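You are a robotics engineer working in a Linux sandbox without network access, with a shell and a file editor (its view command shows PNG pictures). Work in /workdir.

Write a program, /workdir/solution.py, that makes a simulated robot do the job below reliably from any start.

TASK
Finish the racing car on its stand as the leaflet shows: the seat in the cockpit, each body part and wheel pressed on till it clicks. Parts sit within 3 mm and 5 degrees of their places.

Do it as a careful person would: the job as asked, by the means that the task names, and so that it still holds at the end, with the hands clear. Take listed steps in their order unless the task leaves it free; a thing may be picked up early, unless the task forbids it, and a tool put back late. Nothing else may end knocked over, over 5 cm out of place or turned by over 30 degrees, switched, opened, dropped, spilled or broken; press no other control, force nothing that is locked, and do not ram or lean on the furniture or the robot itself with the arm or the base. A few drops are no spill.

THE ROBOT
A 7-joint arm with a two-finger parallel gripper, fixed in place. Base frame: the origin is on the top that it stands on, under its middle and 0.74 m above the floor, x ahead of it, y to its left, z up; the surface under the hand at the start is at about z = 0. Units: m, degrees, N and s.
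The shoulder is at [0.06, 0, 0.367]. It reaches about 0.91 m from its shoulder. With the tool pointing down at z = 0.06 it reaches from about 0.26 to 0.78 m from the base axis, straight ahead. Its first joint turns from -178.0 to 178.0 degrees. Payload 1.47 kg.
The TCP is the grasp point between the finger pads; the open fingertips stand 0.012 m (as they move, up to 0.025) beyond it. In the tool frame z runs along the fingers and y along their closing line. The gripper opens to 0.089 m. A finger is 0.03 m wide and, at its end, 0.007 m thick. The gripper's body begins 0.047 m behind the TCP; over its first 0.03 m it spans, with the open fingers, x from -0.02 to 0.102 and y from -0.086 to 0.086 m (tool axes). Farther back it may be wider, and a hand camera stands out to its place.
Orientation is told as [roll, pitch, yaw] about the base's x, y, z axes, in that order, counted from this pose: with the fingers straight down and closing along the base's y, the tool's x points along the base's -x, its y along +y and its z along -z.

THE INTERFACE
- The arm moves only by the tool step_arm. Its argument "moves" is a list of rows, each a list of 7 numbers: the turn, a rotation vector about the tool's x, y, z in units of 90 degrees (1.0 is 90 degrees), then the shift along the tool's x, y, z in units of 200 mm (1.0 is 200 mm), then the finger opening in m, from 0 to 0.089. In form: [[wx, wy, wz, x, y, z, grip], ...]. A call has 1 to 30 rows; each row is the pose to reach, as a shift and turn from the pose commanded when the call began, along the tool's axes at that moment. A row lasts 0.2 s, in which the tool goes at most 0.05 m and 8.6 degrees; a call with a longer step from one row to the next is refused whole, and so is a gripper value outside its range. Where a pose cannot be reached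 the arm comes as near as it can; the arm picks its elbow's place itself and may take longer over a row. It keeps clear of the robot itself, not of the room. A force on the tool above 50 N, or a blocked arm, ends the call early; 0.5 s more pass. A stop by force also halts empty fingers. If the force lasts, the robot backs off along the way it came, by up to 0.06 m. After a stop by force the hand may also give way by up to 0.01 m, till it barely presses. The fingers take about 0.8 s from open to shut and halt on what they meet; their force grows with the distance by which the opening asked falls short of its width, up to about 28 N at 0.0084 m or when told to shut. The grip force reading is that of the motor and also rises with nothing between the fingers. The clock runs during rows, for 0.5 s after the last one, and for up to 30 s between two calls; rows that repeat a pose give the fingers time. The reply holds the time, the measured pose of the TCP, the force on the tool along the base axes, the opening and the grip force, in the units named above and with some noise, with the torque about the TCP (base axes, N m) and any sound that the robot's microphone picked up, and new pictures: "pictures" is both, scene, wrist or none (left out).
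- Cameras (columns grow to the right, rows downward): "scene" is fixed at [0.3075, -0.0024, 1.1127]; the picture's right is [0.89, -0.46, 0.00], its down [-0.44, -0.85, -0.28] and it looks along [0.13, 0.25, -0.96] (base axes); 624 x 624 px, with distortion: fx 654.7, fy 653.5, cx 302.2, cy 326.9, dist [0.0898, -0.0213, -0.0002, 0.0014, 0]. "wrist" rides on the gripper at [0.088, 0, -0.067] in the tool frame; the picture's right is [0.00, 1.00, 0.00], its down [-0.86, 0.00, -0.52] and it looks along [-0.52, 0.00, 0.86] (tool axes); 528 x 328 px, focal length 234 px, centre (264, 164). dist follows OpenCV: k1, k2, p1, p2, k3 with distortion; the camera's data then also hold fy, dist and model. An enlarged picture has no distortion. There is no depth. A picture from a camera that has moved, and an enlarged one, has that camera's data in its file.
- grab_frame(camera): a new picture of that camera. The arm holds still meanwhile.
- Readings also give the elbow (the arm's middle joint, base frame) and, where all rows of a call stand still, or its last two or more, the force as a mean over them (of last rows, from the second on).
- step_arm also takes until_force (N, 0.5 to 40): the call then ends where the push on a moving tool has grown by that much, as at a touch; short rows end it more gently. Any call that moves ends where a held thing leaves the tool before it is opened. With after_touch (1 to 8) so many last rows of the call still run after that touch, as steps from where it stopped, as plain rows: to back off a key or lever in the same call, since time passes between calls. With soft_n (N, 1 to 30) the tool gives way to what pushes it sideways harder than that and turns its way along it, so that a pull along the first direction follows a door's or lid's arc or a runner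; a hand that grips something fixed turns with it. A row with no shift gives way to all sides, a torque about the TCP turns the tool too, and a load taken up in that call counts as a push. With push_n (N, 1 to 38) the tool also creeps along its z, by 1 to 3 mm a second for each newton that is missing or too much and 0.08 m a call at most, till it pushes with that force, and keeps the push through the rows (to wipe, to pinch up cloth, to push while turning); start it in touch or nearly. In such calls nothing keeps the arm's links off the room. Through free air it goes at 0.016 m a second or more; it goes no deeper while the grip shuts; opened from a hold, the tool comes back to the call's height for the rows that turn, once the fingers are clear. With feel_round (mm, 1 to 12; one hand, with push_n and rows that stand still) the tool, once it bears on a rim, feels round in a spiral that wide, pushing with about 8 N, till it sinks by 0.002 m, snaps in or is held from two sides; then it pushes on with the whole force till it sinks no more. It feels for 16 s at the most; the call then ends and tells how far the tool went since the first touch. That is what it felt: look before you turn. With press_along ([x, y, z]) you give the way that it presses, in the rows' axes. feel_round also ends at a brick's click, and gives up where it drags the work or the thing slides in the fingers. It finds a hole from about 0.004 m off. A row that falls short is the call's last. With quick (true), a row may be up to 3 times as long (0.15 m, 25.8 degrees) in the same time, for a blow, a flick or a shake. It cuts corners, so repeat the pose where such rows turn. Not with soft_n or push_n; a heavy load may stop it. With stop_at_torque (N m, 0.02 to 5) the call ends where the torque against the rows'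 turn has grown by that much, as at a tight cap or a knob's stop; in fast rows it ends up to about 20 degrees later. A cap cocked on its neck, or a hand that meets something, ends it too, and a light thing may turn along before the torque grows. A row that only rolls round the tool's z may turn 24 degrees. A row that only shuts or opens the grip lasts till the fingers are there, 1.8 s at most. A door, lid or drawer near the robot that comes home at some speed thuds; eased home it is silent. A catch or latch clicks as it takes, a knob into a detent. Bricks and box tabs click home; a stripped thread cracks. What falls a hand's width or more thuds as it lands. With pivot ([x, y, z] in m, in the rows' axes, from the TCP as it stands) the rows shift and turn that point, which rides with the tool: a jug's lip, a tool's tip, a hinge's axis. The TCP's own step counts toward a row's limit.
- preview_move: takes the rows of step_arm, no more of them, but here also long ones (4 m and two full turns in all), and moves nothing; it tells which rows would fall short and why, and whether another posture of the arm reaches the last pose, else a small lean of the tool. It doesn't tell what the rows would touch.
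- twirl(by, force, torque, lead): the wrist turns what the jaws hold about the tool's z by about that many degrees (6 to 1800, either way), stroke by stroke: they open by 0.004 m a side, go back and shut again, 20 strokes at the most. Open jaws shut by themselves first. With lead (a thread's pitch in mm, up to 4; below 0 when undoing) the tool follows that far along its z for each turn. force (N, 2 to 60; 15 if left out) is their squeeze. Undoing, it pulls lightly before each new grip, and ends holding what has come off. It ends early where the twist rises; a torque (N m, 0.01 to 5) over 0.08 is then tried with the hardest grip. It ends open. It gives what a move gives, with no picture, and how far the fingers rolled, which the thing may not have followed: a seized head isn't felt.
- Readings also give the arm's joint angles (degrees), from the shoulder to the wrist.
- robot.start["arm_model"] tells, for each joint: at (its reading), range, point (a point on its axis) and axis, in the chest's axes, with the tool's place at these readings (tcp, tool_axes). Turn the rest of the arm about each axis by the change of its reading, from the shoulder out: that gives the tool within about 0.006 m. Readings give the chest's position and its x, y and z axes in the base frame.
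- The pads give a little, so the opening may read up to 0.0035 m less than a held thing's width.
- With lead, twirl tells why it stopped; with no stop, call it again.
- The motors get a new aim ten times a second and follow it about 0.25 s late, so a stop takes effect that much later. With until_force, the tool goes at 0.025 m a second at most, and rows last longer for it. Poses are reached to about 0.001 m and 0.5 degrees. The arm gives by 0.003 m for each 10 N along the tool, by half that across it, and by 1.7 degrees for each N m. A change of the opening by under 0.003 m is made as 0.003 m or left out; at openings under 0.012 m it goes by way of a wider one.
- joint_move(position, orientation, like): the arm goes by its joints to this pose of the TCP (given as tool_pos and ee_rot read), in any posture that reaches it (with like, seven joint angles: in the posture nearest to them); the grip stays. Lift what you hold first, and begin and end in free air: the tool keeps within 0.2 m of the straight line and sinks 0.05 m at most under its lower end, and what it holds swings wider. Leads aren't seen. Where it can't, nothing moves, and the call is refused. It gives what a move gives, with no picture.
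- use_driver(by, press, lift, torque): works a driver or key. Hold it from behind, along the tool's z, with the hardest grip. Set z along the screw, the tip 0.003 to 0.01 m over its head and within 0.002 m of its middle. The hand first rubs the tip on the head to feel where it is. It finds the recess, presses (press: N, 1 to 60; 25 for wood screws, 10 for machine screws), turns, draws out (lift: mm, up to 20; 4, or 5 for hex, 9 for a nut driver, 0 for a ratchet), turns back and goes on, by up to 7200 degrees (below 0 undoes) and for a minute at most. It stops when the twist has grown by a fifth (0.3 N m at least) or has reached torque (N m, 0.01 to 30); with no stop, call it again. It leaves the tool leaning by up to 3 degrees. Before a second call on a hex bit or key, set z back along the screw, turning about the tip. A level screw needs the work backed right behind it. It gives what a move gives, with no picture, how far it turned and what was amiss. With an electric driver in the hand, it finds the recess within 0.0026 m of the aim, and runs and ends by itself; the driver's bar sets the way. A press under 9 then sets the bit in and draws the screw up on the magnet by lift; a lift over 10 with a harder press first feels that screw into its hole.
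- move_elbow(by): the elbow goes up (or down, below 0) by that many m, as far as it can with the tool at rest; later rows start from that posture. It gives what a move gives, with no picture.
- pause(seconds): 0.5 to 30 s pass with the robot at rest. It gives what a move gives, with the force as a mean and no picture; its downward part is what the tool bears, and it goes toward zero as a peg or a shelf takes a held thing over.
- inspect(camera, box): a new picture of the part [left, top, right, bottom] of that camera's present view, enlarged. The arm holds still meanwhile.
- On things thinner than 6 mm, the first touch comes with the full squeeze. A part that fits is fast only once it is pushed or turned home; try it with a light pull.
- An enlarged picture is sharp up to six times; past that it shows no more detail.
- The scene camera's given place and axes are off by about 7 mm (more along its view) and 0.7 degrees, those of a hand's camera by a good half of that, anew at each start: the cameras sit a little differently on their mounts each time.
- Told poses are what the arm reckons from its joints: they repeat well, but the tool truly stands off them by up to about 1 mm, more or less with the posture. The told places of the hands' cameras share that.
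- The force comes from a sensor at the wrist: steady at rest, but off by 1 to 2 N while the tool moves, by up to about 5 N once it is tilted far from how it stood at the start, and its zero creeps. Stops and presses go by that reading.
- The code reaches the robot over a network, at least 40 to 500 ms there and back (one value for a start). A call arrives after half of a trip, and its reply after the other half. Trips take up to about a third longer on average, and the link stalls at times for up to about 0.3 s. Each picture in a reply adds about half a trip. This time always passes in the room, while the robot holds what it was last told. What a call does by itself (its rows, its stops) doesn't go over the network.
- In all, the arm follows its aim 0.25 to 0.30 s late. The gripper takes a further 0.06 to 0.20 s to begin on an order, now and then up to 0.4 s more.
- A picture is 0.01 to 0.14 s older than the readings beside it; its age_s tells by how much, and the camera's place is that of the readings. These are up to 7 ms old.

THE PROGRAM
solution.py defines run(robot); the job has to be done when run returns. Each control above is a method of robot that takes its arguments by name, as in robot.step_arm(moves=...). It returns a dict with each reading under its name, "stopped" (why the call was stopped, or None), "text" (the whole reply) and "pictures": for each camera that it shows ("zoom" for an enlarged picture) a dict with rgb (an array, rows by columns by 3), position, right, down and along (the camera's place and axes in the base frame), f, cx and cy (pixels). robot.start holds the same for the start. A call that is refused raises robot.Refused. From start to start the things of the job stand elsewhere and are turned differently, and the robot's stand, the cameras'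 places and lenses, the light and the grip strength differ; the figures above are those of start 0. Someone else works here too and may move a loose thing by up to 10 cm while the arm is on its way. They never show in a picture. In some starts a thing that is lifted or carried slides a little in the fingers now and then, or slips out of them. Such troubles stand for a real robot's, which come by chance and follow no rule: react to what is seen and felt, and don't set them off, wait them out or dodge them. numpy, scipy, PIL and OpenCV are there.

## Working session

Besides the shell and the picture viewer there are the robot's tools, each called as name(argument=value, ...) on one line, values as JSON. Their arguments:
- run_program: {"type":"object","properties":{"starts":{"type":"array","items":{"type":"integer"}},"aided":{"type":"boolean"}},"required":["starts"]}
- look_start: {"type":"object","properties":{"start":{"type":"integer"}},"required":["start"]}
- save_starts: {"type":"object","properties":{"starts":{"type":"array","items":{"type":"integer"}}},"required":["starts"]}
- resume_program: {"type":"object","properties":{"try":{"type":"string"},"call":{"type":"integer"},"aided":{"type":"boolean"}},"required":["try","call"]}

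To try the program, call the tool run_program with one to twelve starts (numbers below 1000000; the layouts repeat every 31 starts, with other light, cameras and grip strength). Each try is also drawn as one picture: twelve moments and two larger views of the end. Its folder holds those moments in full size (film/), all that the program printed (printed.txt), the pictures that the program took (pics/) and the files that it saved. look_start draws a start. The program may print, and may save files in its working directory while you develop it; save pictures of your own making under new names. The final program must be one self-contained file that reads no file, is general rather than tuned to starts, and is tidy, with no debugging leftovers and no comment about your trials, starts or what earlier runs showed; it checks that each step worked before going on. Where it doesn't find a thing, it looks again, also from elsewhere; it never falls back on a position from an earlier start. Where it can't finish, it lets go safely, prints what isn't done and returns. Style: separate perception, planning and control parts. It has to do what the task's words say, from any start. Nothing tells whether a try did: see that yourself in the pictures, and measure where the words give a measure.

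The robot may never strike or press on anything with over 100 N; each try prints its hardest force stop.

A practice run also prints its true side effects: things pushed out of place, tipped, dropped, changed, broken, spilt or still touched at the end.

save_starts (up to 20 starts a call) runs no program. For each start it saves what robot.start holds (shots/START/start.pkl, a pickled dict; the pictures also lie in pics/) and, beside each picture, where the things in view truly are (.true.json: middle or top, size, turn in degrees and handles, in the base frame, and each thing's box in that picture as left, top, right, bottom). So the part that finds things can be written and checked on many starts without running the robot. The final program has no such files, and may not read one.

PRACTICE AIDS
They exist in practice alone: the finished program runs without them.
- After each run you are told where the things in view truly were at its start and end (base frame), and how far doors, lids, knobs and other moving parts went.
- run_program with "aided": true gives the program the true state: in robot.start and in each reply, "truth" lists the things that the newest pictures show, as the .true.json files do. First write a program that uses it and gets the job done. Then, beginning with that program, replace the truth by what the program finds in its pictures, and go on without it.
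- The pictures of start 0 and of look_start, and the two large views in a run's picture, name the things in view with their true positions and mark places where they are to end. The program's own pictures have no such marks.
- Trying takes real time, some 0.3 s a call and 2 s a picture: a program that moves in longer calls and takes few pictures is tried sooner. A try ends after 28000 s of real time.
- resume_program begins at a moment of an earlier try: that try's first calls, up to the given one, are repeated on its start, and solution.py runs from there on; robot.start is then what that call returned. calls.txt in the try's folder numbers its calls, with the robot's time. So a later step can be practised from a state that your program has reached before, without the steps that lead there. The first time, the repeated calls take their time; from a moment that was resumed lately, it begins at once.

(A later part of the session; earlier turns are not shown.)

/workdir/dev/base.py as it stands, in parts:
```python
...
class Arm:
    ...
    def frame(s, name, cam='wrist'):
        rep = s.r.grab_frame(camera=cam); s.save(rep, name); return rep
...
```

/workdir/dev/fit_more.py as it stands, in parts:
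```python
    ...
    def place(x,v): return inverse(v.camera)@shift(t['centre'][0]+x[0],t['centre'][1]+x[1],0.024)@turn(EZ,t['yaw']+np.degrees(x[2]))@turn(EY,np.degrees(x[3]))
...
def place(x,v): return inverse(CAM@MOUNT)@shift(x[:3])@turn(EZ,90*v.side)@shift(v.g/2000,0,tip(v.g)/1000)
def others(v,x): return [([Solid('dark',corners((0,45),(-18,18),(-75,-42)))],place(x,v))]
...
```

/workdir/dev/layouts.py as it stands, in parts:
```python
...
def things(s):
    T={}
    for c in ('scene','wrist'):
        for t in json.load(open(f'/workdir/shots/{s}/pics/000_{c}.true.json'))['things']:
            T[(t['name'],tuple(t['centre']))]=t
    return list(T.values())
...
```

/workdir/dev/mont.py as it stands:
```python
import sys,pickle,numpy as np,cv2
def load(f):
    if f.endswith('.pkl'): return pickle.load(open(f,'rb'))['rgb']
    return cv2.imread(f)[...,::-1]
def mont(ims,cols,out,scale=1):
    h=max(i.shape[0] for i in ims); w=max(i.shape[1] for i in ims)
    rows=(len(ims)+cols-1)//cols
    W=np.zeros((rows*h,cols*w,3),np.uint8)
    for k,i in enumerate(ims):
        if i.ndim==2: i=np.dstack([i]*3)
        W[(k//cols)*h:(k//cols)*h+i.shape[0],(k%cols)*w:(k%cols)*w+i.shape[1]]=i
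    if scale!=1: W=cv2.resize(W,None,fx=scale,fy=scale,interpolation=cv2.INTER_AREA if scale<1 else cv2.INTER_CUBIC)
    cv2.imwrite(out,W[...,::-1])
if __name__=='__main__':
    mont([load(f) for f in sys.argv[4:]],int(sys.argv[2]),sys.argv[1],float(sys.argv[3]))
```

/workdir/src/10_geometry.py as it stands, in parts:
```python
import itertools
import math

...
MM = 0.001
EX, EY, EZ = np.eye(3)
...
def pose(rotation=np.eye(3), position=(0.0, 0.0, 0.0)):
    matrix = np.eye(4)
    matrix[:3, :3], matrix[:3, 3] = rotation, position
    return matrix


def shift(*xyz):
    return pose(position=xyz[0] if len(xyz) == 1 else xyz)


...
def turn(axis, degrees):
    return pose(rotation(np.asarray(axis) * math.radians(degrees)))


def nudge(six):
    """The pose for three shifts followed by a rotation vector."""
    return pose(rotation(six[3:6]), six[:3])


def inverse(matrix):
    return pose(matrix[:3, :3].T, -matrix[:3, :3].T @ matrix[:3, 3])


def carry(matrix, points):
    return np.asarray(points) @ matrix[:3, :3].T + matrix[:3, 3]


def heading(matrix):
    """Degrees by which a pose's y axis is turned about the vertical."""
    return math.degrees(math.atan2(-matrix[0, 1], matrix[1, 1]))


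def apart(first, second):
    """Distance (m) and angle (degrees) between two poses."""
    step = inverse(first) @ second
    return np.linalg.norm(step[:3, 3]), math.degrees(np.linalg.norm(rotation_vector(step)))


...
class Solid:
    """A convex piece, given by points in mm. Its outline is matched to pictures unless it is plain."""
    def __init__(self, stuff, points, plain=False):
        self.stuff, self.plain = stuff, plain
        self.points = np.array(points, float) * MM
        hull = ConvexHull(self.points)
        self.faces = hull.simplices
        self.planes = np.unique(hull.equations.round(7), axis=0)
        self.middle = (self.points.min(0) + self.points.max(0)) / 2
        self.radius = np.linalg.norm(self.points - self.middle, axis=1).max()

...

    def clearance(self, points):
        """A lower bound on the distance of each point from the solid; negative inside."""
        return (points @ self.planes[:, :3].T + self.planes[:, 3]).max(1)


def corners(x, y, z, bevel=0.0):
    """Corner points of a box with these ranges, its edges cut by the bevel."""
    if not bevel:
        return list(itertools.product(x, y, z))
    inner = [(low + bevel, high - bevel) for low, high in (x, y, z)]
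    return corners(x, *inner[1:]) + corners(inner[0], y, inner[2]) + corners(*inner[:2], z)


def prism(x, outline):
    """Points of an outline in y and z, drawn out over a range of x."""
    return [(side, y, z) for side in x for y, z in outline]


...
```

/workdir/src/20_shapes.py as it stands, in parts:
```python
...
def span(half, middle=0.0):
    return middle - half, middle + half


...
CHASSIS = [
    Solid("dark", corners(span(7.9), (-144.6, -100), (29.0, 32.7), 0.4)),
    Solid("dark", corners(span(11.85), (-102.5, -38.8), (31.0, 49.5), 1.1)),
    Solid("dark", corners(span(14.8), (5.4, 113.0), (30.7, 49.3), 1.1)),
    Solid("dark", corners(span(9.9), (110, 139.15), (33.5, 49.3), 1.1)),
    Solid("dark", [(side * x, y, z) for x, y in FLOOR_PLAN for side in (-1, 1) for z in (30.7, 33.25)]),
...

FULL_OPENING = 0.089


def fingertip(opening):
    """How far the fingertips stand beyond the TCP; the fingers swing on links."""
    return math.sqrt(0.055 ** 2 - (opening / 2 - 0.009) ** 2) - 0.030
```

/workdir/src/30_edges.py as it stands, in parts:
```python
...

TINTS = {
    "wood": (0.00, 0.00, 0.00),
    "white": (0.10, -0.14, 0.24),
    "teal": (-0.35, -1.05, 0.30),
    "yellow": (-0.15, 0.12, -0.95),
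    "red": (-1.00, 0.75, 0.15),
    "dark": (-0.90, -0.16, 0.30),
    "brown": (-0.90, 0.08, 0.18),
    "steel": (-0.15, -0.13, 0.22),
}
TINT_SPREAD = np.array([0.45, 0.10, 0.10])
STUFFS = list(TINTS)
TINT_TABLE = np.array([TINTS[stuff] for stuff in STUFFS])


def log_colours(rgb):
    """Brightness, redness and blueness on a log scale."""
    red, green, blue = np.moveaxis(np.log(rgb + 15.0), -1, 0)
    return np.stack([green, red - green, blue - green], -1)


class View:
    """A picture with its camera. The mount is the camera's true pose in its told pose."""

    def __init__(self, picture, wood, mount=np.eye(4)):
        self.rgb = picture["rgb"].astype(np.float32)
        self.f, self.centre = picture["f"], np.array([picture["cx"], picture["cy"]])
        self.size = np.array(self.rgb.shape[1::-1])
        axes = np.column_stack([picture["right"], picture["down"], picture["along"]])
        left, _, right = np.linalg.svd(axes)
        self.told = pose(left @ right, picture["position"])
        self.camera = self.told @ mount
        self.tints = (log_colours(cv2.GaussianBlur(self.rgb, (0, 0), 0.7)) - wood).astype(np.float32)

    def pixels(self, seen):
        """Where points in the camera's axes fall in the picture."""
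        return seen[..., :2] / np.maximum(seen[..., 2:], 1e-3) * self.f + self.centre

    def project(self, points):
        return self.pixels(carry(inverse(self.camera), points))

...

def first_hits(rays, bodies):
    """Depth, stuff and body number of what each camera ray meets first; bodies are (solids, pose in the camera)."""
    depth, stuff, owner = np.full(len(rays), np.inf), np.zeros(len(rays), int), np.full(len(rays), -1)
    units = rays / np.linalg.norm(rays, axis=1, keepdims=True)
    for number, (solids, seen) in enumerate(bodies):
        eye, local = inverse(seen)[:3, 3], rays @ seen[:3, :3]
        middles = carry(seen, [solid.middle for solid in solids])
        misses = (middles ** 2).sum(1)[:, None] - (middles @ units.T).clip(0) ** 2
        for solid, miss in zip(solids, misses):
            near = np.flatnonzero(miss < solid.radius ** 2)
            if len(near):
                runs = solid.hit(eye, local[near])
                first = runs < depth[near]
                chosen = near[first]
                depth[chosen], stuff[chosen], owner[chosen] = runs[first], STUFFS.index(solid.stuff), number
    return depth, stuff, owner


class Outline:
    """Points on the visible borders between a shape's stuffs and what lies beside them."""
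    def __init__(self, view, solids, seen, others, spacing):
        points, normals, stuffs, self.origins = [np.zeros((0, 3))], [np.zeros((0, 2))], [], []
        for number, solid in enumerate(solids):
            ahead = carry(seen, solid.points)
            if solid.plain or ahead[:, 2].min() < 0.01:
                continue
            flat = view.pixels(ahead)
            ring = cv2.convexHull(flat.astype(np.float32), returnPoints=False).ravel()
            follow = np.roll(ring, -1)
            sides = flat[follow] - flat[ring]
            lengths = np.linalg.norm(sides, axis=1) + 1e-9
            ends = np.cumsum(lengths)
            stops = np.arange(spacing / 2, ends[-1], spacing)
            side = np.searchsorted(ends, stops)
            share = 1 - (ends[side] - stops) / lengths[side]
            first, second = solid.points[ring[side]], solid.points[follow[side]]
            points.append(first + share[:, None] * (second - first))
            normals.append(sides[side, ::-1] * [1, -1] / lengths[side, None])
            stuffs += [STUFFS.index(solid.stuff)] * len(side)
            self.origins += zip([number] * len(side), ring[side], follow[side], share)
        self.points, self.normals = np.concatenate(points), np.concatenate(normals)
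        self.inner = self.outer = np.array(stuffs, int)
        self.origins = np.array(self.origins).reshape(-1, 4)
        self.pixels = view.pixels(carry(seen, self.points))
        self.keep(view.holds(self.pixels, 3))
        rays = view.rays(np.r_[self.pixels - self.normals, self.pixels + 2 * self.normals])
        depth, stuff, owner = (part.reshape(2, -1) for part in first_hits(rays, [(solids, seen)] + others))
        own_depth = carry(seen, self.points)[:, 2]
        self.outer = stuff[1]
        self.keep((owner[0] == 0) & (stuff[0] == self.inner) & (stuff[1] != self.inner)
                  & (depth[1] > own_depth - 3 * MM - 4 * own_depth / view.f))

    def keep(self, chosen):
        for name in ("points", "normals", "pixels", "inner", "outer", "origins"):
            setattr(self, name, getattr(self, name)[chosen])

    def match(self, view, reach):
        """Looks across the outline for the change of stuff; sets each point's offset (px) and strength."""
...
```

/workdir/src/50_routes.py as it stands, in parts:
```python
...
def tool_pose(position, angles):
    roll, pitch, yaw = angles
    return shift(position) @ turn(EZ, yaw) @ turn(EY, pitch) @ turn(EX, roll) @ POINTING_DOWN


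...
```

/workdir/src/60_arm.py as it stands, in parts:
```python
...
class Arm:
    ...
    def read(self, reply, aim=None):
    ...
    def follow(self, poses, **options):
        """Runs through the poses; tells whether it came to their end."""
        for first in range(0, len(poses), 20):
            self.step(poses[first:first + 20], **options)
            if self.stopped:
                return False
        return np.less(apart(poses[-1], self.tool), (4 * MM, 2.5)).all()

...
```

View /workdir/v/a.png

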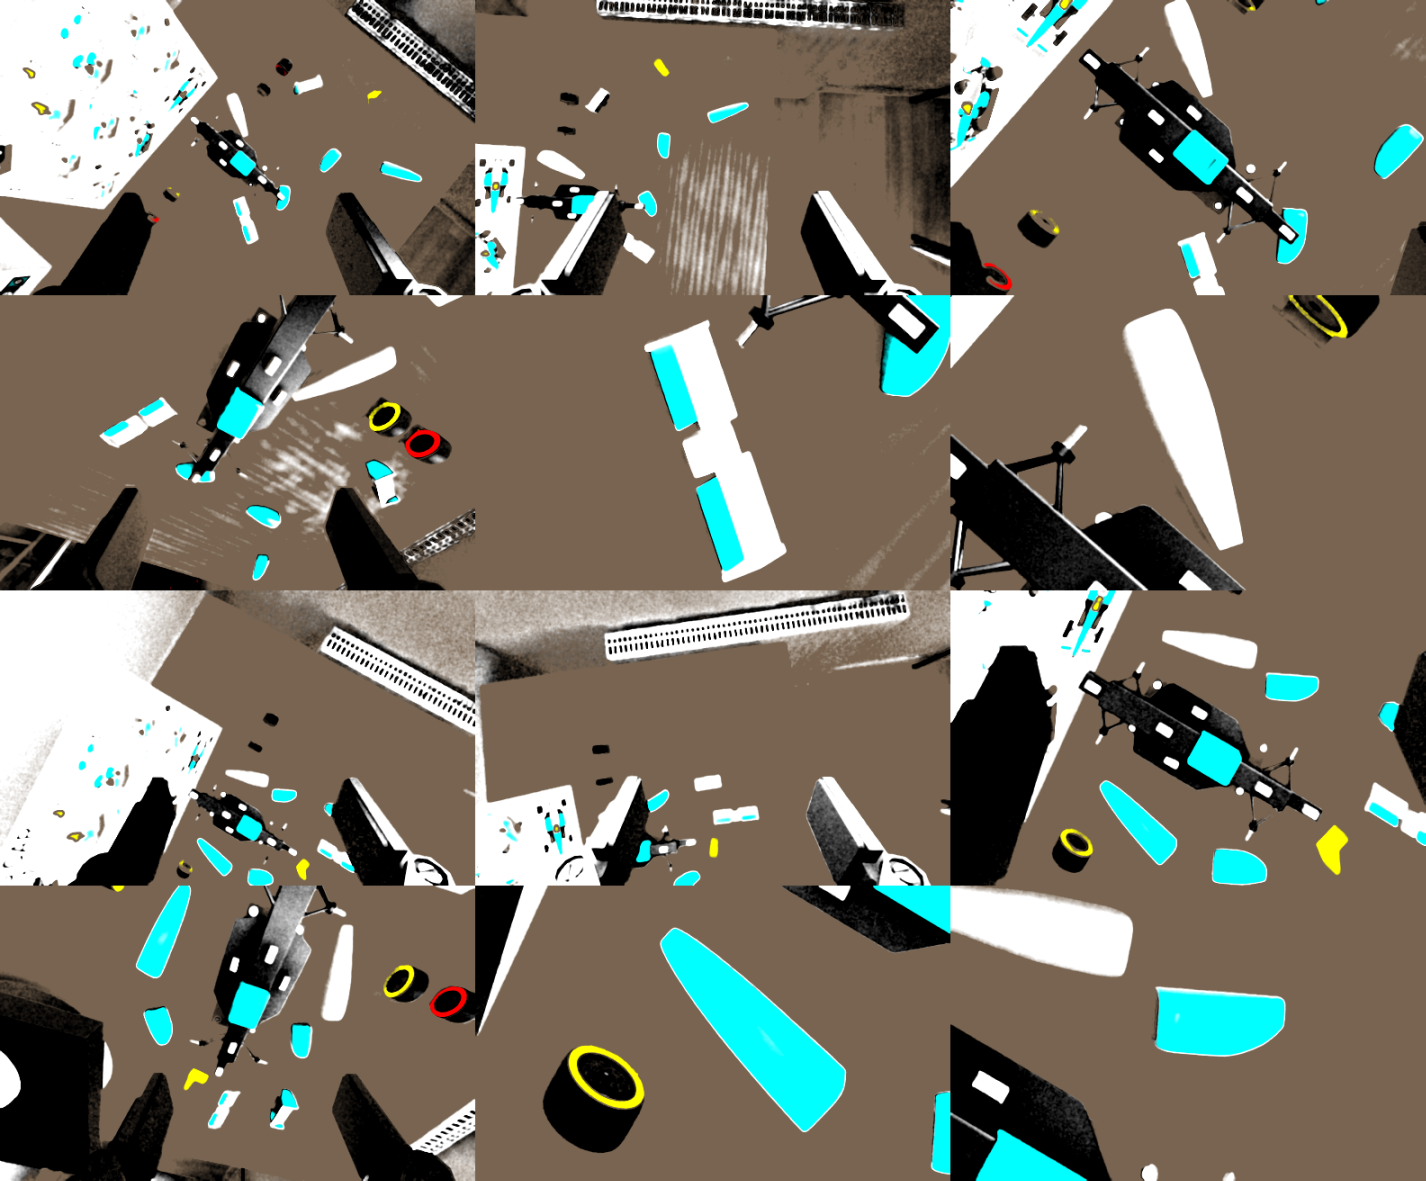

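```bash
cd /workdir && python3 - <<'E'
import re
s=open('src/30_edges.py').read()
a=s.index('TINTS = {'); b=s.index('def first_hits')
new='''TINTS = {
    "wood": (0.00, 0.00, 0.00),
    "white": (0.15, -0.12, 0.19),
    "teal": (-0.25, -0.85, 0.20),
    "yellow": (-0.25, 0.15, -0.80),
    "red": (-1.10, 0.74, 0.00),
    "dark": (-1.00, -0.10, 0.19),
    "brown": (-0.86, 0.05, 0.08),
    "steel": (-0.12, -0.08, 0.14),
}
TINT_SPREAD = np.array([0.45, 0.10, 0.10])
STUFFS = list(TINTS)
TINT_TABLE = np.array([TINTS[stuff] for stuff in STUFFS])


def tints_of(rgb):
    """Brightness, redness and blueness on a log scale, counted from those of the table's wood."""
    red, green, blue = np.moveaxis(np.log(cv2.GaussianBlur(rgb, (0, 0), 0.7) + 15.0), -1, 0)
    colours = np.stack([green, red - green, blue - green], -1)
    wooden = (red - blue > 0.31) & (red - blue < 0.8) & (green > 4.6)
    wood = np.median(colours[wooden], 0) if wooden.mean() > 0.03 else (5.2, 0.15, -0.28)
    return (colours - wood).astype(np.float32)


class View:
    """A picture with its camera. The mount is the camera's true pose in its told pose."""

    def __init__(self, picture, mount=np.eye(4)):
        self.rgb = picture["rgb"].astype(np.float32)
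        self.f, self.centre = picture["f"], np.array([picture["cx"], picture["cy"]])
        self.size = np.array(self.rgb.shape[1::-1])
        axes = np.column_stack([picture["right"], picture["down"], picture["along"]])
        left, _, right = np.linalg.svd(axes)
        self.told = pose(left @ right, picture["position"])
        self.camera = self.told @ mount
        self.tints = tints_of(self.rgb)

    def pixels(self, seen):
        """Where points in the camera's axes fall in the picture."""
        return seen[..., :2] / np.maximum(seen[..., 2:], 1e-3) * self.f + self.centre

    def project(self, points):
        return self.pixels(carry(inverse(self.camera), points))

    def grain(self, point):
        """The width of a pixel at a point."""
        return max(carry(inverse(self.camera), point)[2], 0.02) / self.f

    def rays(self, pixels):
        """Directions through pixels, in the camera's axes, with a depth of one."""
        return np.c_[(pixels - self.centre) / self.f, np.ones(len(pixels))]

    def onto_level(self, pixels, height):
        rays = self.rays(pixels) @ self.camera[:3, :3].T
        runs = (height - self.camera[2, 3]) / np.minimum(rays[:, 2:], -1e-3)
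        return self.camera[:3, 3] + rays * runs

    def holds(self, pixels, margin=0):
        return ((pixels > margin) & (pixels < self.size - margin)).all(-1)

    def sample(self, layer, pixels):
        grid = (pixels - 0.5).astype(np.float32)
        return cv2.remap(layer, grid[..., 0], grid[..., 1], cv2.INTER_LINEAR, borderMode=cv2.BORDER_REPLICATE)


'''
s=s[:a]+new+s[b:]
s=s.replace("points, normals, stuffs, self.origins = [np.zeros((0, 3))], [np.zeros((0, 2))], [], []\n        for number, solid in enumerate(solids):","points, normals, stuffs = [np.zeros((0, 3))], [np.zeros((0, 2))], []\n        for solid in solids:")
s=s.replace("            self.origins += zip([number] * len(side), ring[side], follow[side], share)\n","").replace("        self.origins = np.array(self.origins).reshape(-1, 4)\n","").replace(', "outer", "origins")',', "outer")')
s+='''

def adjust(solids, views, place, others, spreads, reaches):
    """Finds the numbers for which place(numbers, view) lays the shape on its edges in every view.

    The spreads tell how far each number may be from zero, the reaches how far (m) each round looks for
    edges. Also returns the share of the outline that lies on an edge, and how uncertain each number is."""
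    numbers, probes = np.zeros(len(spreads)), np.eye(len(spreads)) * 1e-6
    prior = np.diag(1 / np.square(spreads))
    for reach in reaches:
        slopes, misses, weights, slack = [], [], [], []
        for view in views:
            seen = place(numbers, view)
            grain = max(seen[2, 3], 0.02) / view.f
            spacing = np.clip(max(1.5 * MM, reach / 2) / grain, 2.5, 14)
            outline = Outline(view, solids, seen, others(numbers, view), spacing).match(view, max(2.5, reach / grain))
            moved = np.array([view.pixels(carry(place(numbers + probe, view), outline.points)) for probe in probes])
            slopes.append(((moved - outline.pixels) * outline.normals).sum(2).T * grain / 1e-6)
            misses.append(outline.offsets * grain)
            weights.append(outline.strengths ** 2)
            slack.append(np.full(len(outline.points), max(0.3 * MM, 0.5 * grain, reach / 5)))
        slopes, misses, weights, slack = map(np.concatenate, (slopes, misses, weights, slack))
        step = np.zeros(len(spreads))
        for softness in (4, 3, 2, 1, 1, 1):
            trust = weights / (1 + ((misses - slopes @ step) / (softness * slack)) ** 2) / (2 * slack) ** 2
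            firmness = slopes.T @ (slopes * trust[:, None]) + prior
            step = np.linalg.solve(firmness, slopes.T @ (trust * misses) - prior @ numbers)
        numbers = numbers + step
    on_edge = (weights > 0.12) & (np.abs(misses - slopes @ step) < 2 * slack)
    return numbers, on_edge.sum() / max(len(on_edge), 15), np.sqrt(np.diag(np.linalg.inv(firmness)))


def fit(body, views, others, spreads, reaches, frame=np.eye(4)):
    """Moves a body onto its edges. The six spreads hold for shifts and turns along the frame's axes."""
    hinge = pose(frame[:3, :3], body.middle)

    def placed(numbers):
        return hinge @ nudge(numbers) @ inverse(hinge) @ body.pose

    near = {view: [(other.solids, inverse(view.camera) @ other.pose) for other in others] for view in views}
    numbers, support, _ = adjust(body.solids, views, lambda numbers, view: inverse(view.camera) @ placed(numbers),
                                 lambda _, view: near[view], spreads, reaches)
    return body.at(placed(numbers)), support
'''
open('src/30_edges.py','w').write(s)

s=open('src/10_geometry.py').read()
s=s.replace('''def corners(x, y, z, bevel=0.0):''','''class Body:
    """A named shape at a pose."""

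    def __init__(self, name, solids, where=np.eye(4)):
        self.name, self.solids, self.pose = name, solids, where
        self.points = [carry(where, solid.points) for solid in solids]
        self.lows = np.array([points.min(0) for points in self.points])
        self.highs = np.array([points.max(0) for points in self.points])
        self.low, self.high = self.lows.min(0), self.highs.max(0)
        self.middle = (self.low + self.high) / 2

    def at(self, where):
        return Body(self.name, self.solids, where)

    def gap(self, others, enough):
        """A lower bound on the distance from the other bodies, negative in a clash; at most what is enough."""
        least = enough
        for other in others:
            if max((other.low - self.high).max(), (self.low - other.high).max()) >= least:
                continue
            boxes = np.maximum(other.lows - self.highs[:, None], self.lows[:, None] - other.highs).max(2)
            into_own, into_other = inverse(self.pose), inverse(other.pose)
            for mine, theirs in np.argwhere(boxes < least):
                gap = max(boxes[mine, theirs], self.solids[mine].gap(carry(into_own, other.points[theirs])))
                if gap < least:
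                    least = min(least, max(gap, other.solids[theirs].gap(carry(into_other, self.points[mine]))))
        return least


def corners(x, y, z, bevel=0.0):''')
s=s.replace('''    def clearance(self, points):
        """A lower bound on the distance of each point from the solid; negative inside."""
        return (points @ self.planes[:, :3].T + self.planes[:, 3]).max(1)
''','''    def gap(self, points):
        """How far all the points lie outside one and the same face."""
        return ((points @ self.planes[:, :3].T).min(0) + self.planes[:, 3]).max()
''').replace("        self.faces = hull.simplices\n","").replace("        hull = ConvexHull(self.points)\n        self.planes = np.unique(hull.equations.round(7), axis=0)","        self.planes = np.unique(ConvexHull(self.points).equations.round(7), axis=0)").replace("import itertools\n","import functools\nimport itertools\n")
open('src/10_geometry.py','w').write(s)

s=open('src/20_shapes.py').read()
s=s.replace('''
FULL_OPENING = 0.089
''','''LEAFLET = [Solid("white", prism(span(210), [(0, 0), (141, 265), (143, 265), (2, 0)]))]
ROBOT_STAND = Body("stand", [Solid("dark", corners((-235, 145), (-135, 225), (65, 100)), plain=True),
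                             Solid("white", corners(span(75, 60), span(75), (100, 450)), plain=True)])
FULL_OPENING = 0.089
''')
s+='''

@functools.cache
def hand_solids(millimetres):
    inner, tip = millimetres / 2, fingertip(millimetres * MM) / MM
    fingers = [corners(span(16), (inner, inner + 7), (tip - 52, tip)),
               corners(span(9), (inner, inner + 7), (tip - 5,)) + corners(span(9), (inner, inner + 14), (tip - 52, tip - 13)),
               corners(span(19), (max(inner - 6, 0), inner + 22), (tip - 40,))
               + corners(span(19), (0, inner + 42), (-80, min(tip - 52, -47)))]
    rest = [corners(span(38), span(52), (-140, -70)), corners((72, 105), span(17), (-90, -54)),
            corners((30, 90), span(17), (-135, -85)), corners((-63, -38), span(25), (-125, -78)),
            corners(span(48), span(48), (-290, -140), 14)]
    return [Solid("dark", points, plain=True)
            for points in fingers + [[(x, -y, z) for x, y, z in points] for points in fingers] + rest]


def hand(tool, opening):
    """The gripper with its camera and wrist, in the tool's axes."""
    return Body("hand", hand_solids(round(opening / MM)), tool)
'''
open('src/20_shapes.py','w').write(s)
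E
cat > src/40_search.py <<'E'


# ======================================================================
# Perception: finding things by their colours
# ======================================================================

# Rows: the stuff expected. Columns: the stuff seen (wood, white, teal, yellow, red, dark).
AGREEMENT = np.array([[0.0, -0.4, -0.7, -0.7, -0.7, -0.4],
                      [-0.5, 1.0, -1.0, -1.0, -1.0, 0.0],
                      [-1.0, -0.2, 1.0, -1.0, -1.0, 0.1],
                      [-0.6, -1.0, -1.0, 1.0, -1.0, -0.3],
                      [-0.3, -1.0, -1.0, -1.0, 1.0, 0.1],
                      [-0.7, 0.0, -0.7, -0.5, -0.5, 1.0],
                      [0.0, 0.0, -1.0, -1.0, -0.5, 0.3],
                      [0.0, 0.3, -1.0, -1.0, -1.0, 0.3]], np.float32)
UNPAINTED = 255


def ramp(values, low, high):
    return ((values - low) / (high - low)).clip(0, 1)


def colour_shares(view):
    """For each pixel, how much it looks like wood, white, teal, yellow, red and dark stuff."""
    brightness, redness, blueness = np.moveaxis(view.tints, -1, 0)
    greyness = blueness - redness
    wooden = ((np.abs(greyness - 0.05) < 0.17) & (brightness > -0.3)).astype(np.float32)
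    window = (int(0.08 * view.f / max(view.camera[2, 3], 0.1)) + 1,) * 2
    glare = cv2.blur(greyness * wooden, window) / (cv2.blur(wooden, window) + 0.05)
    teal, red = ramp(-redness, 0.25, 0.45), ramp(redness, 0.3, 0.5)
    yellow = ramp(-blueness, 0.25, 0.45) * (1 - red) * (1 - teal)
    plain = 1 - teal - red - yellow
    grey, dim = ramp(greyness - glare.clip(0), 0.08, 0.19), ramp(-brightness, 0.2, 0.55)
    white, dark = plain * grey * (1 - dim), plain * np.maximum(grey * dim, ramp(-brightness, 0.8, 1.2))
    return np.dstack([plain - white - dark, white, teal, yellow, red, dark])


def silhouettes(view, body):
    """Outline in the picture and stuff of each of a body's solids, the farthest first."""
    into_view = inverse(view.camera)
    ahead = [(carry(into_view, points), solid) for points, solid in zip(body.points, body.solids)]
    ahead.sort(key=lambda piece: -np.linalg.norm(piece[0].mean(0)))
    return [(cv2.convexHull(view.pixels(points * [1, 1, 0] + points.clip(0.02) * EZ).astype(np.float32))[:, 0],
             STUFFS.index(solid.stuff)) for points, solid in ahead if points[:, 2].max() > 0.03]


def paint(canvas, shapes):
    for outline, stuff in shapes:
        cv2.fillConvexPoly(canvas, ((outline - 0.5) * 8).round().astype(np.int32), stuff, shift=3)
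    return canvas


def grown(mask, pixels):
    side = 2 * max(1, round(pixels)) + 1
    return cv2.dilate(mask.astype(np.uint8), cv2.getStructuringElement(cv2.MORPH_ELLIPSE, (side, side))) > 0


class Evidence:
    """What a view shows beside the bodies that are already accounted for."""

    def __init__(self, view, known):
        self.view, self.shares = view, colour_shares(view)
        self.open = np.ones(view.size[::-1], bool)
        for body in known:
            self.cover(body)

    def cover(self, body):
        covered = paint(np.zeros(self.open.shape, np.uint8), [(ring, 1) for ring, _ in silhouettes(self.view, body)])
        self.open &= ~grown(covered, min(1 + 1.5 * MM / self.view.grain(body.middle), 6))

    def patches(self, stuffs, height, least, most):
        """Middle and width (m) of each patch of these stuffs whose area (square mm) lies in the range."""
        mask = (self.shares[..., [STUFFS.index(stuff) for stuff in stuffs]].sum(2) > 0.6) & self.open
        _, _, boxes, middles = cv2.connectedComponentsWithStats(mask.astype(np.uint8))
        found = []
        for box, spot in zip(boxes[1:], self.view.onto_level(middles[1:] + 0.5, height)):
            grain = self.view.grain(spot)
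            if least < box[4] * (grain / MM) ** 2 < most:
                found.append((spot, max(box[2:4]) * grain))
        return found

    def judge(self, bodies, slack):
        """Slides each body by up to the slack (m) to where the colours agree with it best.

        Gives for each the area (square mm) that speaks for it, that area's share of what should show, and the body."""
        view, grain = self.view, self.view.grain(bodies[0].middle)
        cell = max(1, int(1.3 * MM / grain))
        free, rim = round(slack / grain / cell), 2 + round(3 * MM / grain / cell)
        drawn = [silhouettes(view, body) for body in bodies]
        if not all(drawn):
            return []
        spread = np.concatenate([outline for shapes in drawn for outline, _ in shapes]).clip(-view.size, 2 * view.size)
        corner = np.floor(spread.min(0)).astype(int) - rim * cell
        size = (np.ptp(spread, axis=0) / cell).astype(int) + 2 * rim + 2
        crop = np.c_[np.eye(2), free * cell - corner]
        layers = np.dstack([self.shares, np.ones(self.open.shape, np.float32)]) * self.open[..., None]
        layers = cv2.warpAffine(layers, crop, tuple((size + 2 * free) * cell), flags=cv2.INTER_NEAREST)
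        layers = layers.reshape(-1, cell, size[0] + 2 * free, cell, 7).mean((1, 3))
        speaks = np.moveaxis(layers[..., :6] @ AGREEMENT.T, -1, 0).copy()
        verdicts = []
        for body, shapes in zip(bodies, drawn):
            stuffs = paint(np.full(size[::-1], UNPAINTED, np.uint8), [((ring - corner) / cell, k) for ring, k in shapes])
            inside = stuffs != UNPAINTED
            stuffs[grown(inside, rim) & ~grown(inside, 1)] = 0
            scores = sum(cv2.matchTemplate(speaks[k], (stuffs == k).astype(np.float32), cv2.TM_CCORR)
                         for k in {0} | {k for _, k in shapes})
            _, score, _, (column, row) = cv2.minMaxLoc(scores)
            shown = layers[row:row + size[1], column:column + size[0], 6][inside].sum()
            pixel = view.project(body.middle)[None] + (np.array([column, row]) - free) * cell
            slid = shift(view.onto_level(pixel, body.middle[2])[0] - body.middle) @ body.pose
            verdicts.append((score * (grain * cell / MM) ** 2, score / max(shown, 0.35 * inside.sum(), 1), body.at(slid)))
        return sorted(verdicts, key=lambda verdict: -verdict[0])


ON_TABLE = (15 * MM, 15 * MM, 0.4 * MM, 0.004, 0.004, 0.3)


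def turned_about(body, spot, anchor, step):
    """The body at every so many degrees, with its anchor point over the spot."""
    return [body.at(shift(*spot[:2], 0) @ turn(EZ, angle) @ shift(*-anchor[:2], 0) @ body.pose)
            for angle in range(0, 360, step)]


def find_chassis(view, known):
    """The bare chassis, found from the teal cockpit in its dark frame, or None."""
    evidence, bare = Evidence(view, known), Body("chassis", CHASSIS)
    cockpit = np.array([0, -16.7, 50]) * MM
    guesses = [verdict for spot, _ in evidence.patches(["teal"], cockpit[2], 600, 3500) if within_reach(spot, 0.85)
               for verdict in evidence.judge(turned_about(bare, spot, cockpit, 6), 12 * MM)[:1]]
    for area, share, body in sorted(guesses, key=lambda verdict: -verdict[0])[:3]:
        if area > 3000 and share > 0.3:
            body, support = fit(body, [view], known, (0.02, 0.02, 3 * MM, 0.01, 0.01, 0.1), (0.010, 0.006, 0.003))
            if support > 0.5:
                return body
    return None


def within_reach(spot, radius):
    return np.hypot(spot[0], spot[1]) < radius


def find_leaflet(views, hands, car):
    """The leaflet that stands behind the car: paper above its foot, wood before and beside it."""
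    foot = np.linspace(-0.2, 0.2, 21)
    paper = [(x, 0.532 * z, z) for x in foot for z in (0.006, 0.02)]
    paper += [(x, 0.532 * z, z) for x in (-0.203, 0.203) for z in np.linspace(0.01, 0.06, 8)]
    wood = [(x, -y, 0) for x in foot for y in (0.006, 0.02)]
    wood += [(x, 0.532 * z, z) for x in (-0.219, 0.219) for z in np.linspace(0.01, 0.06, 8)]
    signs = np.r_[np.ones(len(paper)), -np.ones(len(wood))]
    layers = []
    for view, holder in zip(views, hands):
        evidence = Evidence(view, [car, holder, ROBOT_STAND])
        layer = (evidence.shares[..., 1] - evidence.shares[..., 0]) * evidence.open
        layers.append(np.pad(layer[1:-1, 1:-1], 1))
    offsets = np.array(list(itertools.product(np.arange(-0.3, 0.3, 0.006), np.arange(0.08, 0.3, 0.005), [0.0])))
    best = []
    for angle in range(-14, 15, 2):
        points = carry(car.pose, carry(turn(EZ, angle), paper + wood) + offsets[:, None])
        scores = sum(view.sample(layer, view.project(points)) @ signs for view, layer in zip(views, layers))
        best.append((scores.max(), angle, offsets[scores.argmax()]))
    score, angle, offset = max(best, key=lambda entry: entry[0])
    return Body("leaflet", LEAFLET, car.pose @ shift(offset) @ turn(EZ, angle)) if score > 0.3 * len(signs) else None


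def recognise(view, spot, width, resting, known):
    """Which of the resting bodies lies at a patch, fitted to the view; None if none does."""
    evidence = Evidence(view, known)
    guesses = []
    for body in resting:
        reach = max(width, np.linalg.norm((body.high - body.low)[:2])) / 2
        guesses += evidence.judge(turned_about(body, spot, body.middle, 15), min(reach, 0.06))
    finalists = []
    for _, share, body in sorted(guesses, key=lambda verdict: -verdict[0]):
        if len(finalists) < 5 and share > 0.15 and not any(
                other.name == body.name and apart(other.pose, body.pose)[1] < 40 for other in finalists):
            finalists.append(body)
    verdicts = []
    for body in finalists:
        body, support = fit(body, [view], known, ON_TABLE, (0.007, 0.004, 0.002, 0.001))
        verdicts += [(area * support, share, support, body) for area, share, _ in evidence.judge([body], 0)]
    verdicts = [verdict for verdict in verdicts if verdict[1] > 0.35 and verdict[2] > 0.45]
    return max(verdicts, key=lambda verdict: verdict[0]) if verdicts else None
E
cat > dev/lib.py <<'E'
import glob,pickle,sys,os,time,json,numpy as np,cv2
np.set_printoptions(precision=3,suppress=True,linewidth=200)
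for f in sorted(glob.glob('/workdir/src/*.py')):
    exec(compile(open(f).read(),f,'exec'))
from mont import mont
NAMES={'racing seat':'seat','right side pod':'right pod','left side pod':'left pod','engine cowl':'cowl','front aerofoil':'aerofoil','nose cone':'nose','tail spoiler':'spoiler','yellow-ringed slick tyre':'front wheel','red-ringed slick tyre':'rear wheel'}
def overlay(view,bodies,scale=1,others=()):
    im=cv2.resize(view.rgb.astype(np.uint8),None,fx=scale,fy=scale,interpolation=cv2.INTER_CUBIC)
    for b in bodies:
        if b.name in('hand','stand'):
            for ring,_ in silhouettes(view,b): cv2.polylines(im,[(ring*scale).clip(-3000,3000).astype(np.int32)],True,(0,255,0),1)
            continue
        o=Outline(view,b.solids,inverse(view.camera)@b.pose,[(c.solids,inverse(view.camera)@c.pose) for c in list(bodies)+list(others) if c is not b],4)
        for p in o.pixels: cv2.circle(im,tuple(int(v*16) for v in p*scale*1.0-0.5),12,(255,0,255),-1,8,4)
    return im
def load_pic(f):
    d=json.load(open(f[:-4]+'.json')); d['rgb']=cv2.imread(f)[...,::-1].copy(); return d
E
cd dev; cat ../runs/010_start4/pics/002*.json; python3 - <<'E'
from lib import *
from layouts import things
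t=[]
for s in range(31):
    st=pickle.load(open(f'../shots/{s}/start.pkl','rb')); v=View(st['pictures']['wrist']); tool=tool_pose(st['tool_pos'],st['ee_rot'])
    H=hand(tool,0.089); t0=time.time(); car=find_chassis(v,[H,ROBOT_STAND]); T=things(s)
    ty=[t for t in T if 'tyre' in t['name']]; c=np.mean([t['centre'][:2] for t in ty],0); ref=shift(*c,0)@turn(EZ,ty[0]['yaw'])@shift(0,-0.06,0)
    px=v.project(ref[:3,3])
    if car is None: print(s,'none',px,round(time.time()-t0,2)); continue
    d=inverse(ref)@car.pose; t1=time.time(); lf=find_leaflet([v],[H],car); L=[t for t in T if t['name']=='car leaflet']
    e=None
    if lf and L: e=inverse(shift(*L[0]['centre'][:2],0)@turn(EZ,L[0]['yaw'])@shift(0,-0.0965,0))@lf.pose; e=(e[:3,3]*1000).round(),round(heading(e),1)
    print(s,(d[:3,3]*1000).round(1),round(heading(d),1),round(t1-t0,2),e,round(time.time()-t1,2))
    t.append(overlay(v,[car,H,ROBOT_STAND]+([lf] if lf else [])))
mont(t[:6],3,'../v/a.png',0.9)
E
```

```text
{"position": [0.4154, 0.3117, 0.5249], "right": [0.6589, -0.7523, 0.0023], "down": [-0.7505, -0.6575, -0.0668], "along": [0.0518, 0.0423, -0.9978], "f": 233.8, "cx": 264.0, "cy": 164.0, "age_s": 0.023}0 none [184.925 152.148] 1.95
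1 none [457.268  89.491] 1.93
2 none [283.689 -16.593] 1.9
3 none [450.153 -24.237] 1.45
4 none [444.162 100.387] 1.86
5 none [530.98  36.26] 1.8
6 none [259.639 138.207] 2.33
7 none [229.23  113.301] 2.04
8 none [272.46   36.863] 2.57
9 none [264.923 174.29 ] 2.53
10 none [198.491 179.659] 2.57
11 none [482.69   57.547] 3.03
12 none [453.273  17.181] 2.68
13 none [154.908  90.661] 2.68
14 none [265.796  28.686] 2.08
15 none [149.446 142.975] 0.63
16 none [408.689  60.245] 3.33
17 none [373.994 -13.116] 2.35
18 none [458.596  12.018] 2.16
19 none [381.503 121.744] 2.52
20 none [247.966 117.282] 3.17
21 none [491.985  57.097] 2.15
22 none [276.845 -46.067] 1.46
23 none [338.422  12.763] 2.19
24 none [242.942 143.864] 5.19
25 none [474.609  61.518] 2.0
26 none [511.427 120.326] 2.24
27 none [159.375  97.295] 2.94
28 none [210.387  27.234] 2.41
29 none [447.736 118.816] 2.24
30 none [204.155 178.875] 1.11Traceback (most recent call last):
  File "<stdin>", line 15, in <module>
  File "/workdir/dev/mont.py", line 6, in mont
    h=max(i.shape[0] for i in ims); w=max(i.shape[1] for i in ims)
ValueError: max() iterable argument is empty
```

View /workdir/v/a.png

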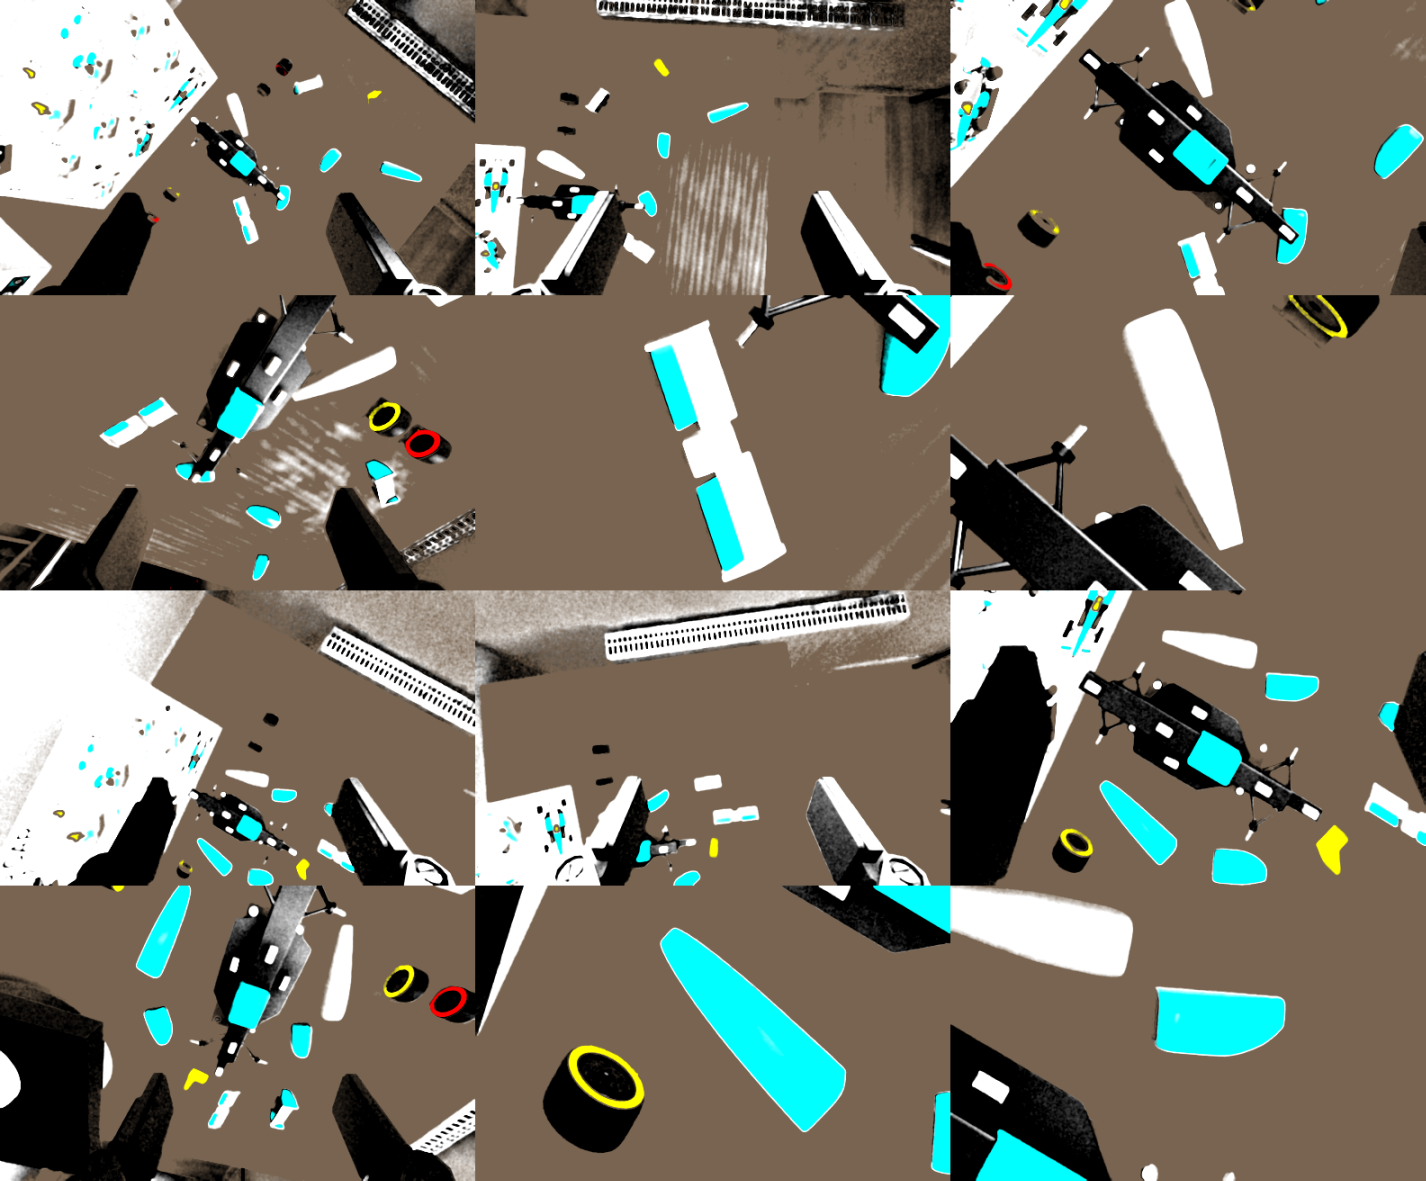

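```bash
cd /workdir && python3 - <<'E'
s=open('src/20_shapes.py').read()
s+='''

def fingers(tool, opening):
    """The part of the hand that its camera sees."""
    return Body("hand", hand_solids(round(opening / MM))[:6], tool)
'''
s=s.replace("    fingers = [corners(span(16)","    finger = [corners(span(16)").replace("for points in fingers + [[(x, -y, z) for x, y, z in points] for points in fingers] + rest]","for points in finger + [[(x, -y, z) for x, y, z in points] for points in finger] + rest]").replace("\n               corners(span(9), (inner","\n              corners(span(9), (inner").replace("\n               corners(span(19), (max","\n              corners(span(19), (max").replace("\n               + corners(span(19), (0","\n              + corners(span(19), (0")
open('src/20_shapes.py','w').write(s)
E
cd dev; cat > t_chassis.py <<'E'
from lib import *
from layouts import things
t=[]
for s in range(31):
    st=pickle.load(open(f'../shots/{s}/start.pkl','rb')); v=View(st['pictures']['wrist']); tool=tool_pose(st['tool_pos'],st['ee_rot'])
    H=fingers(tool,0.089); t0=time.time(); car=find_chassis(v,[H,ROBOT_STAND]); T=things(s)
    ty=[t for t in T if 'tyre' in t['name']]; c=np.mean([t['centre'][:2] for t in ty],0); ref=shift(*c,0)@turn(EZ,ty[0]['yaw'])@shift(0,-0.06,0)
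    px=v.project(ref[:3,3])
    if car is None: print(s,'none',px,round(time.time()-t0,2)); continue
    d=inverse(ref)@car.pose; t1=time.time(); lf=find_leaflet([v],[H],car); L=[t for t in T if t['name']=='car leaflet']
    e=None
    if lf and L: e=inverse(shift(*L[0]['centre'][:2],0)@turn(EZ,L[0]['yaw'])@shift(0,-0.0965,0))@lf.pose; e=(e[:3,3]*1000).round(),round(heading(e),1)
    print(s,(d[:3,3]*1000).round(1),round(heading(d),1),round(t1-t0,2),e,round(time.time()-t1,2))
    t.append(overlay(v,[car,H,ROBOT_STAND]+([lf] if lf else [])))
mont(t[:6],3,'../v/a.png',0.9)
E
python3 t_chassis.py
```

```text
0 [-3.6  0.5  1. ] 0.3 1.85 (array([-4.,  4.,  1.]), 1.3) 0.46
1 [-3.8  6.4  0.2] 0.2 1.96 None 0.46
2 none [283.689 -16.593] 1.92
3 none [450.153 -24.237] 1.42
4 [-5.4  4.3  3.7] 0.1 1.8 None 0.48
5 none [530.98  36.26] 1.77
6 [ 0.7 -0.2 -0.2] 0.1 2.54 (array([11.,  3., -0.]), 1.1) 0.43
7 [1.1 3.1 2.6] 0.0 2.02 (array([10.,  6.,  3.]), 1.0) 0.42
8 [ 0.9 -3.4 -4.4] -0.3 2.27 (array([10., -3., -5.]), 1.7) 0.4
9 [1.8 5.3 1.6] -0.1 2.33 (array([-1.,  4.,  2.]), -0.1) 0.41
10 [ 1.4  3.3 -0.8] -0.1 2.5 (array([-3.,  3., -1.]), 0.9) 0.41
11 [ 1.5  0.2 -4.2] 0.3 2.82 None 0.43
12 [-1.2  2.7 -2.3] -0.0 2.5 None 0.44
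13 [ 5.8  5.3 -4.7] -0.4 2.46 (array([ 4.,  4., -5.]), -0.4) 0.47
14 [ 1.1 -1.  -0.7] 0.4 1.84 (array([-2., -5., -0.]), 0.4) 0.41
15 [ 2.  11.6 -8.4] 0.2 0.55 (array([ 9., 11., -7.]), 1.2) 0.45
16 [ 2.1 -1.1 -3.9] -0.1 3.12 None 0.46
17 none [373.994 -13.116] 2.32
18 [-0.5  7.2  2.7] -0.5 2.09 None 0.44
19 [ 2.5  1.  -0. ] 0.1 2.41 None 0.41
20 [ 2.7 -2.6 -0.3] -0.0 3.2 (array([ 5., -1., -0.]), 1.0) 0.47
21 [ 4.5 -2.4 -4. ] 0.2 2.2 None 0.47
22 none [276.845 -46.067] 1.55
23 [-11.2   0.6  -0.4] 0.2 2.17 (array([-17.,   0.,  -0.]), 0.2) 0.47
24 [ 6.3 -4.5  2.4] 0.5 5.11 (array([16., -6.,  2.]), 2.5) 0.45
25 [ 1.7 -2.7 -6.2] -0.1 1.89 None 0.46
26 [-3.6  4.7 -0.7] 0.3 2.28 None 0.47
27 [-3.3 -4.6  4.4] -0.3 2.87 (array([ 4., -4.,  4.]), 0.7) 0.46
28 [-4.8 -0.4 -5.9] 0.1 2.28 (array([-8.,  3., -6.]), 0.1) 0.48
29 [ 7.8  2.9 -1.6] -0.2 2.15 None 0.43
30 [ 3.9  0.1 -2.6] 0.6 1.07 (array([-3.,  1., -3.]), 0.6) 0.42
```

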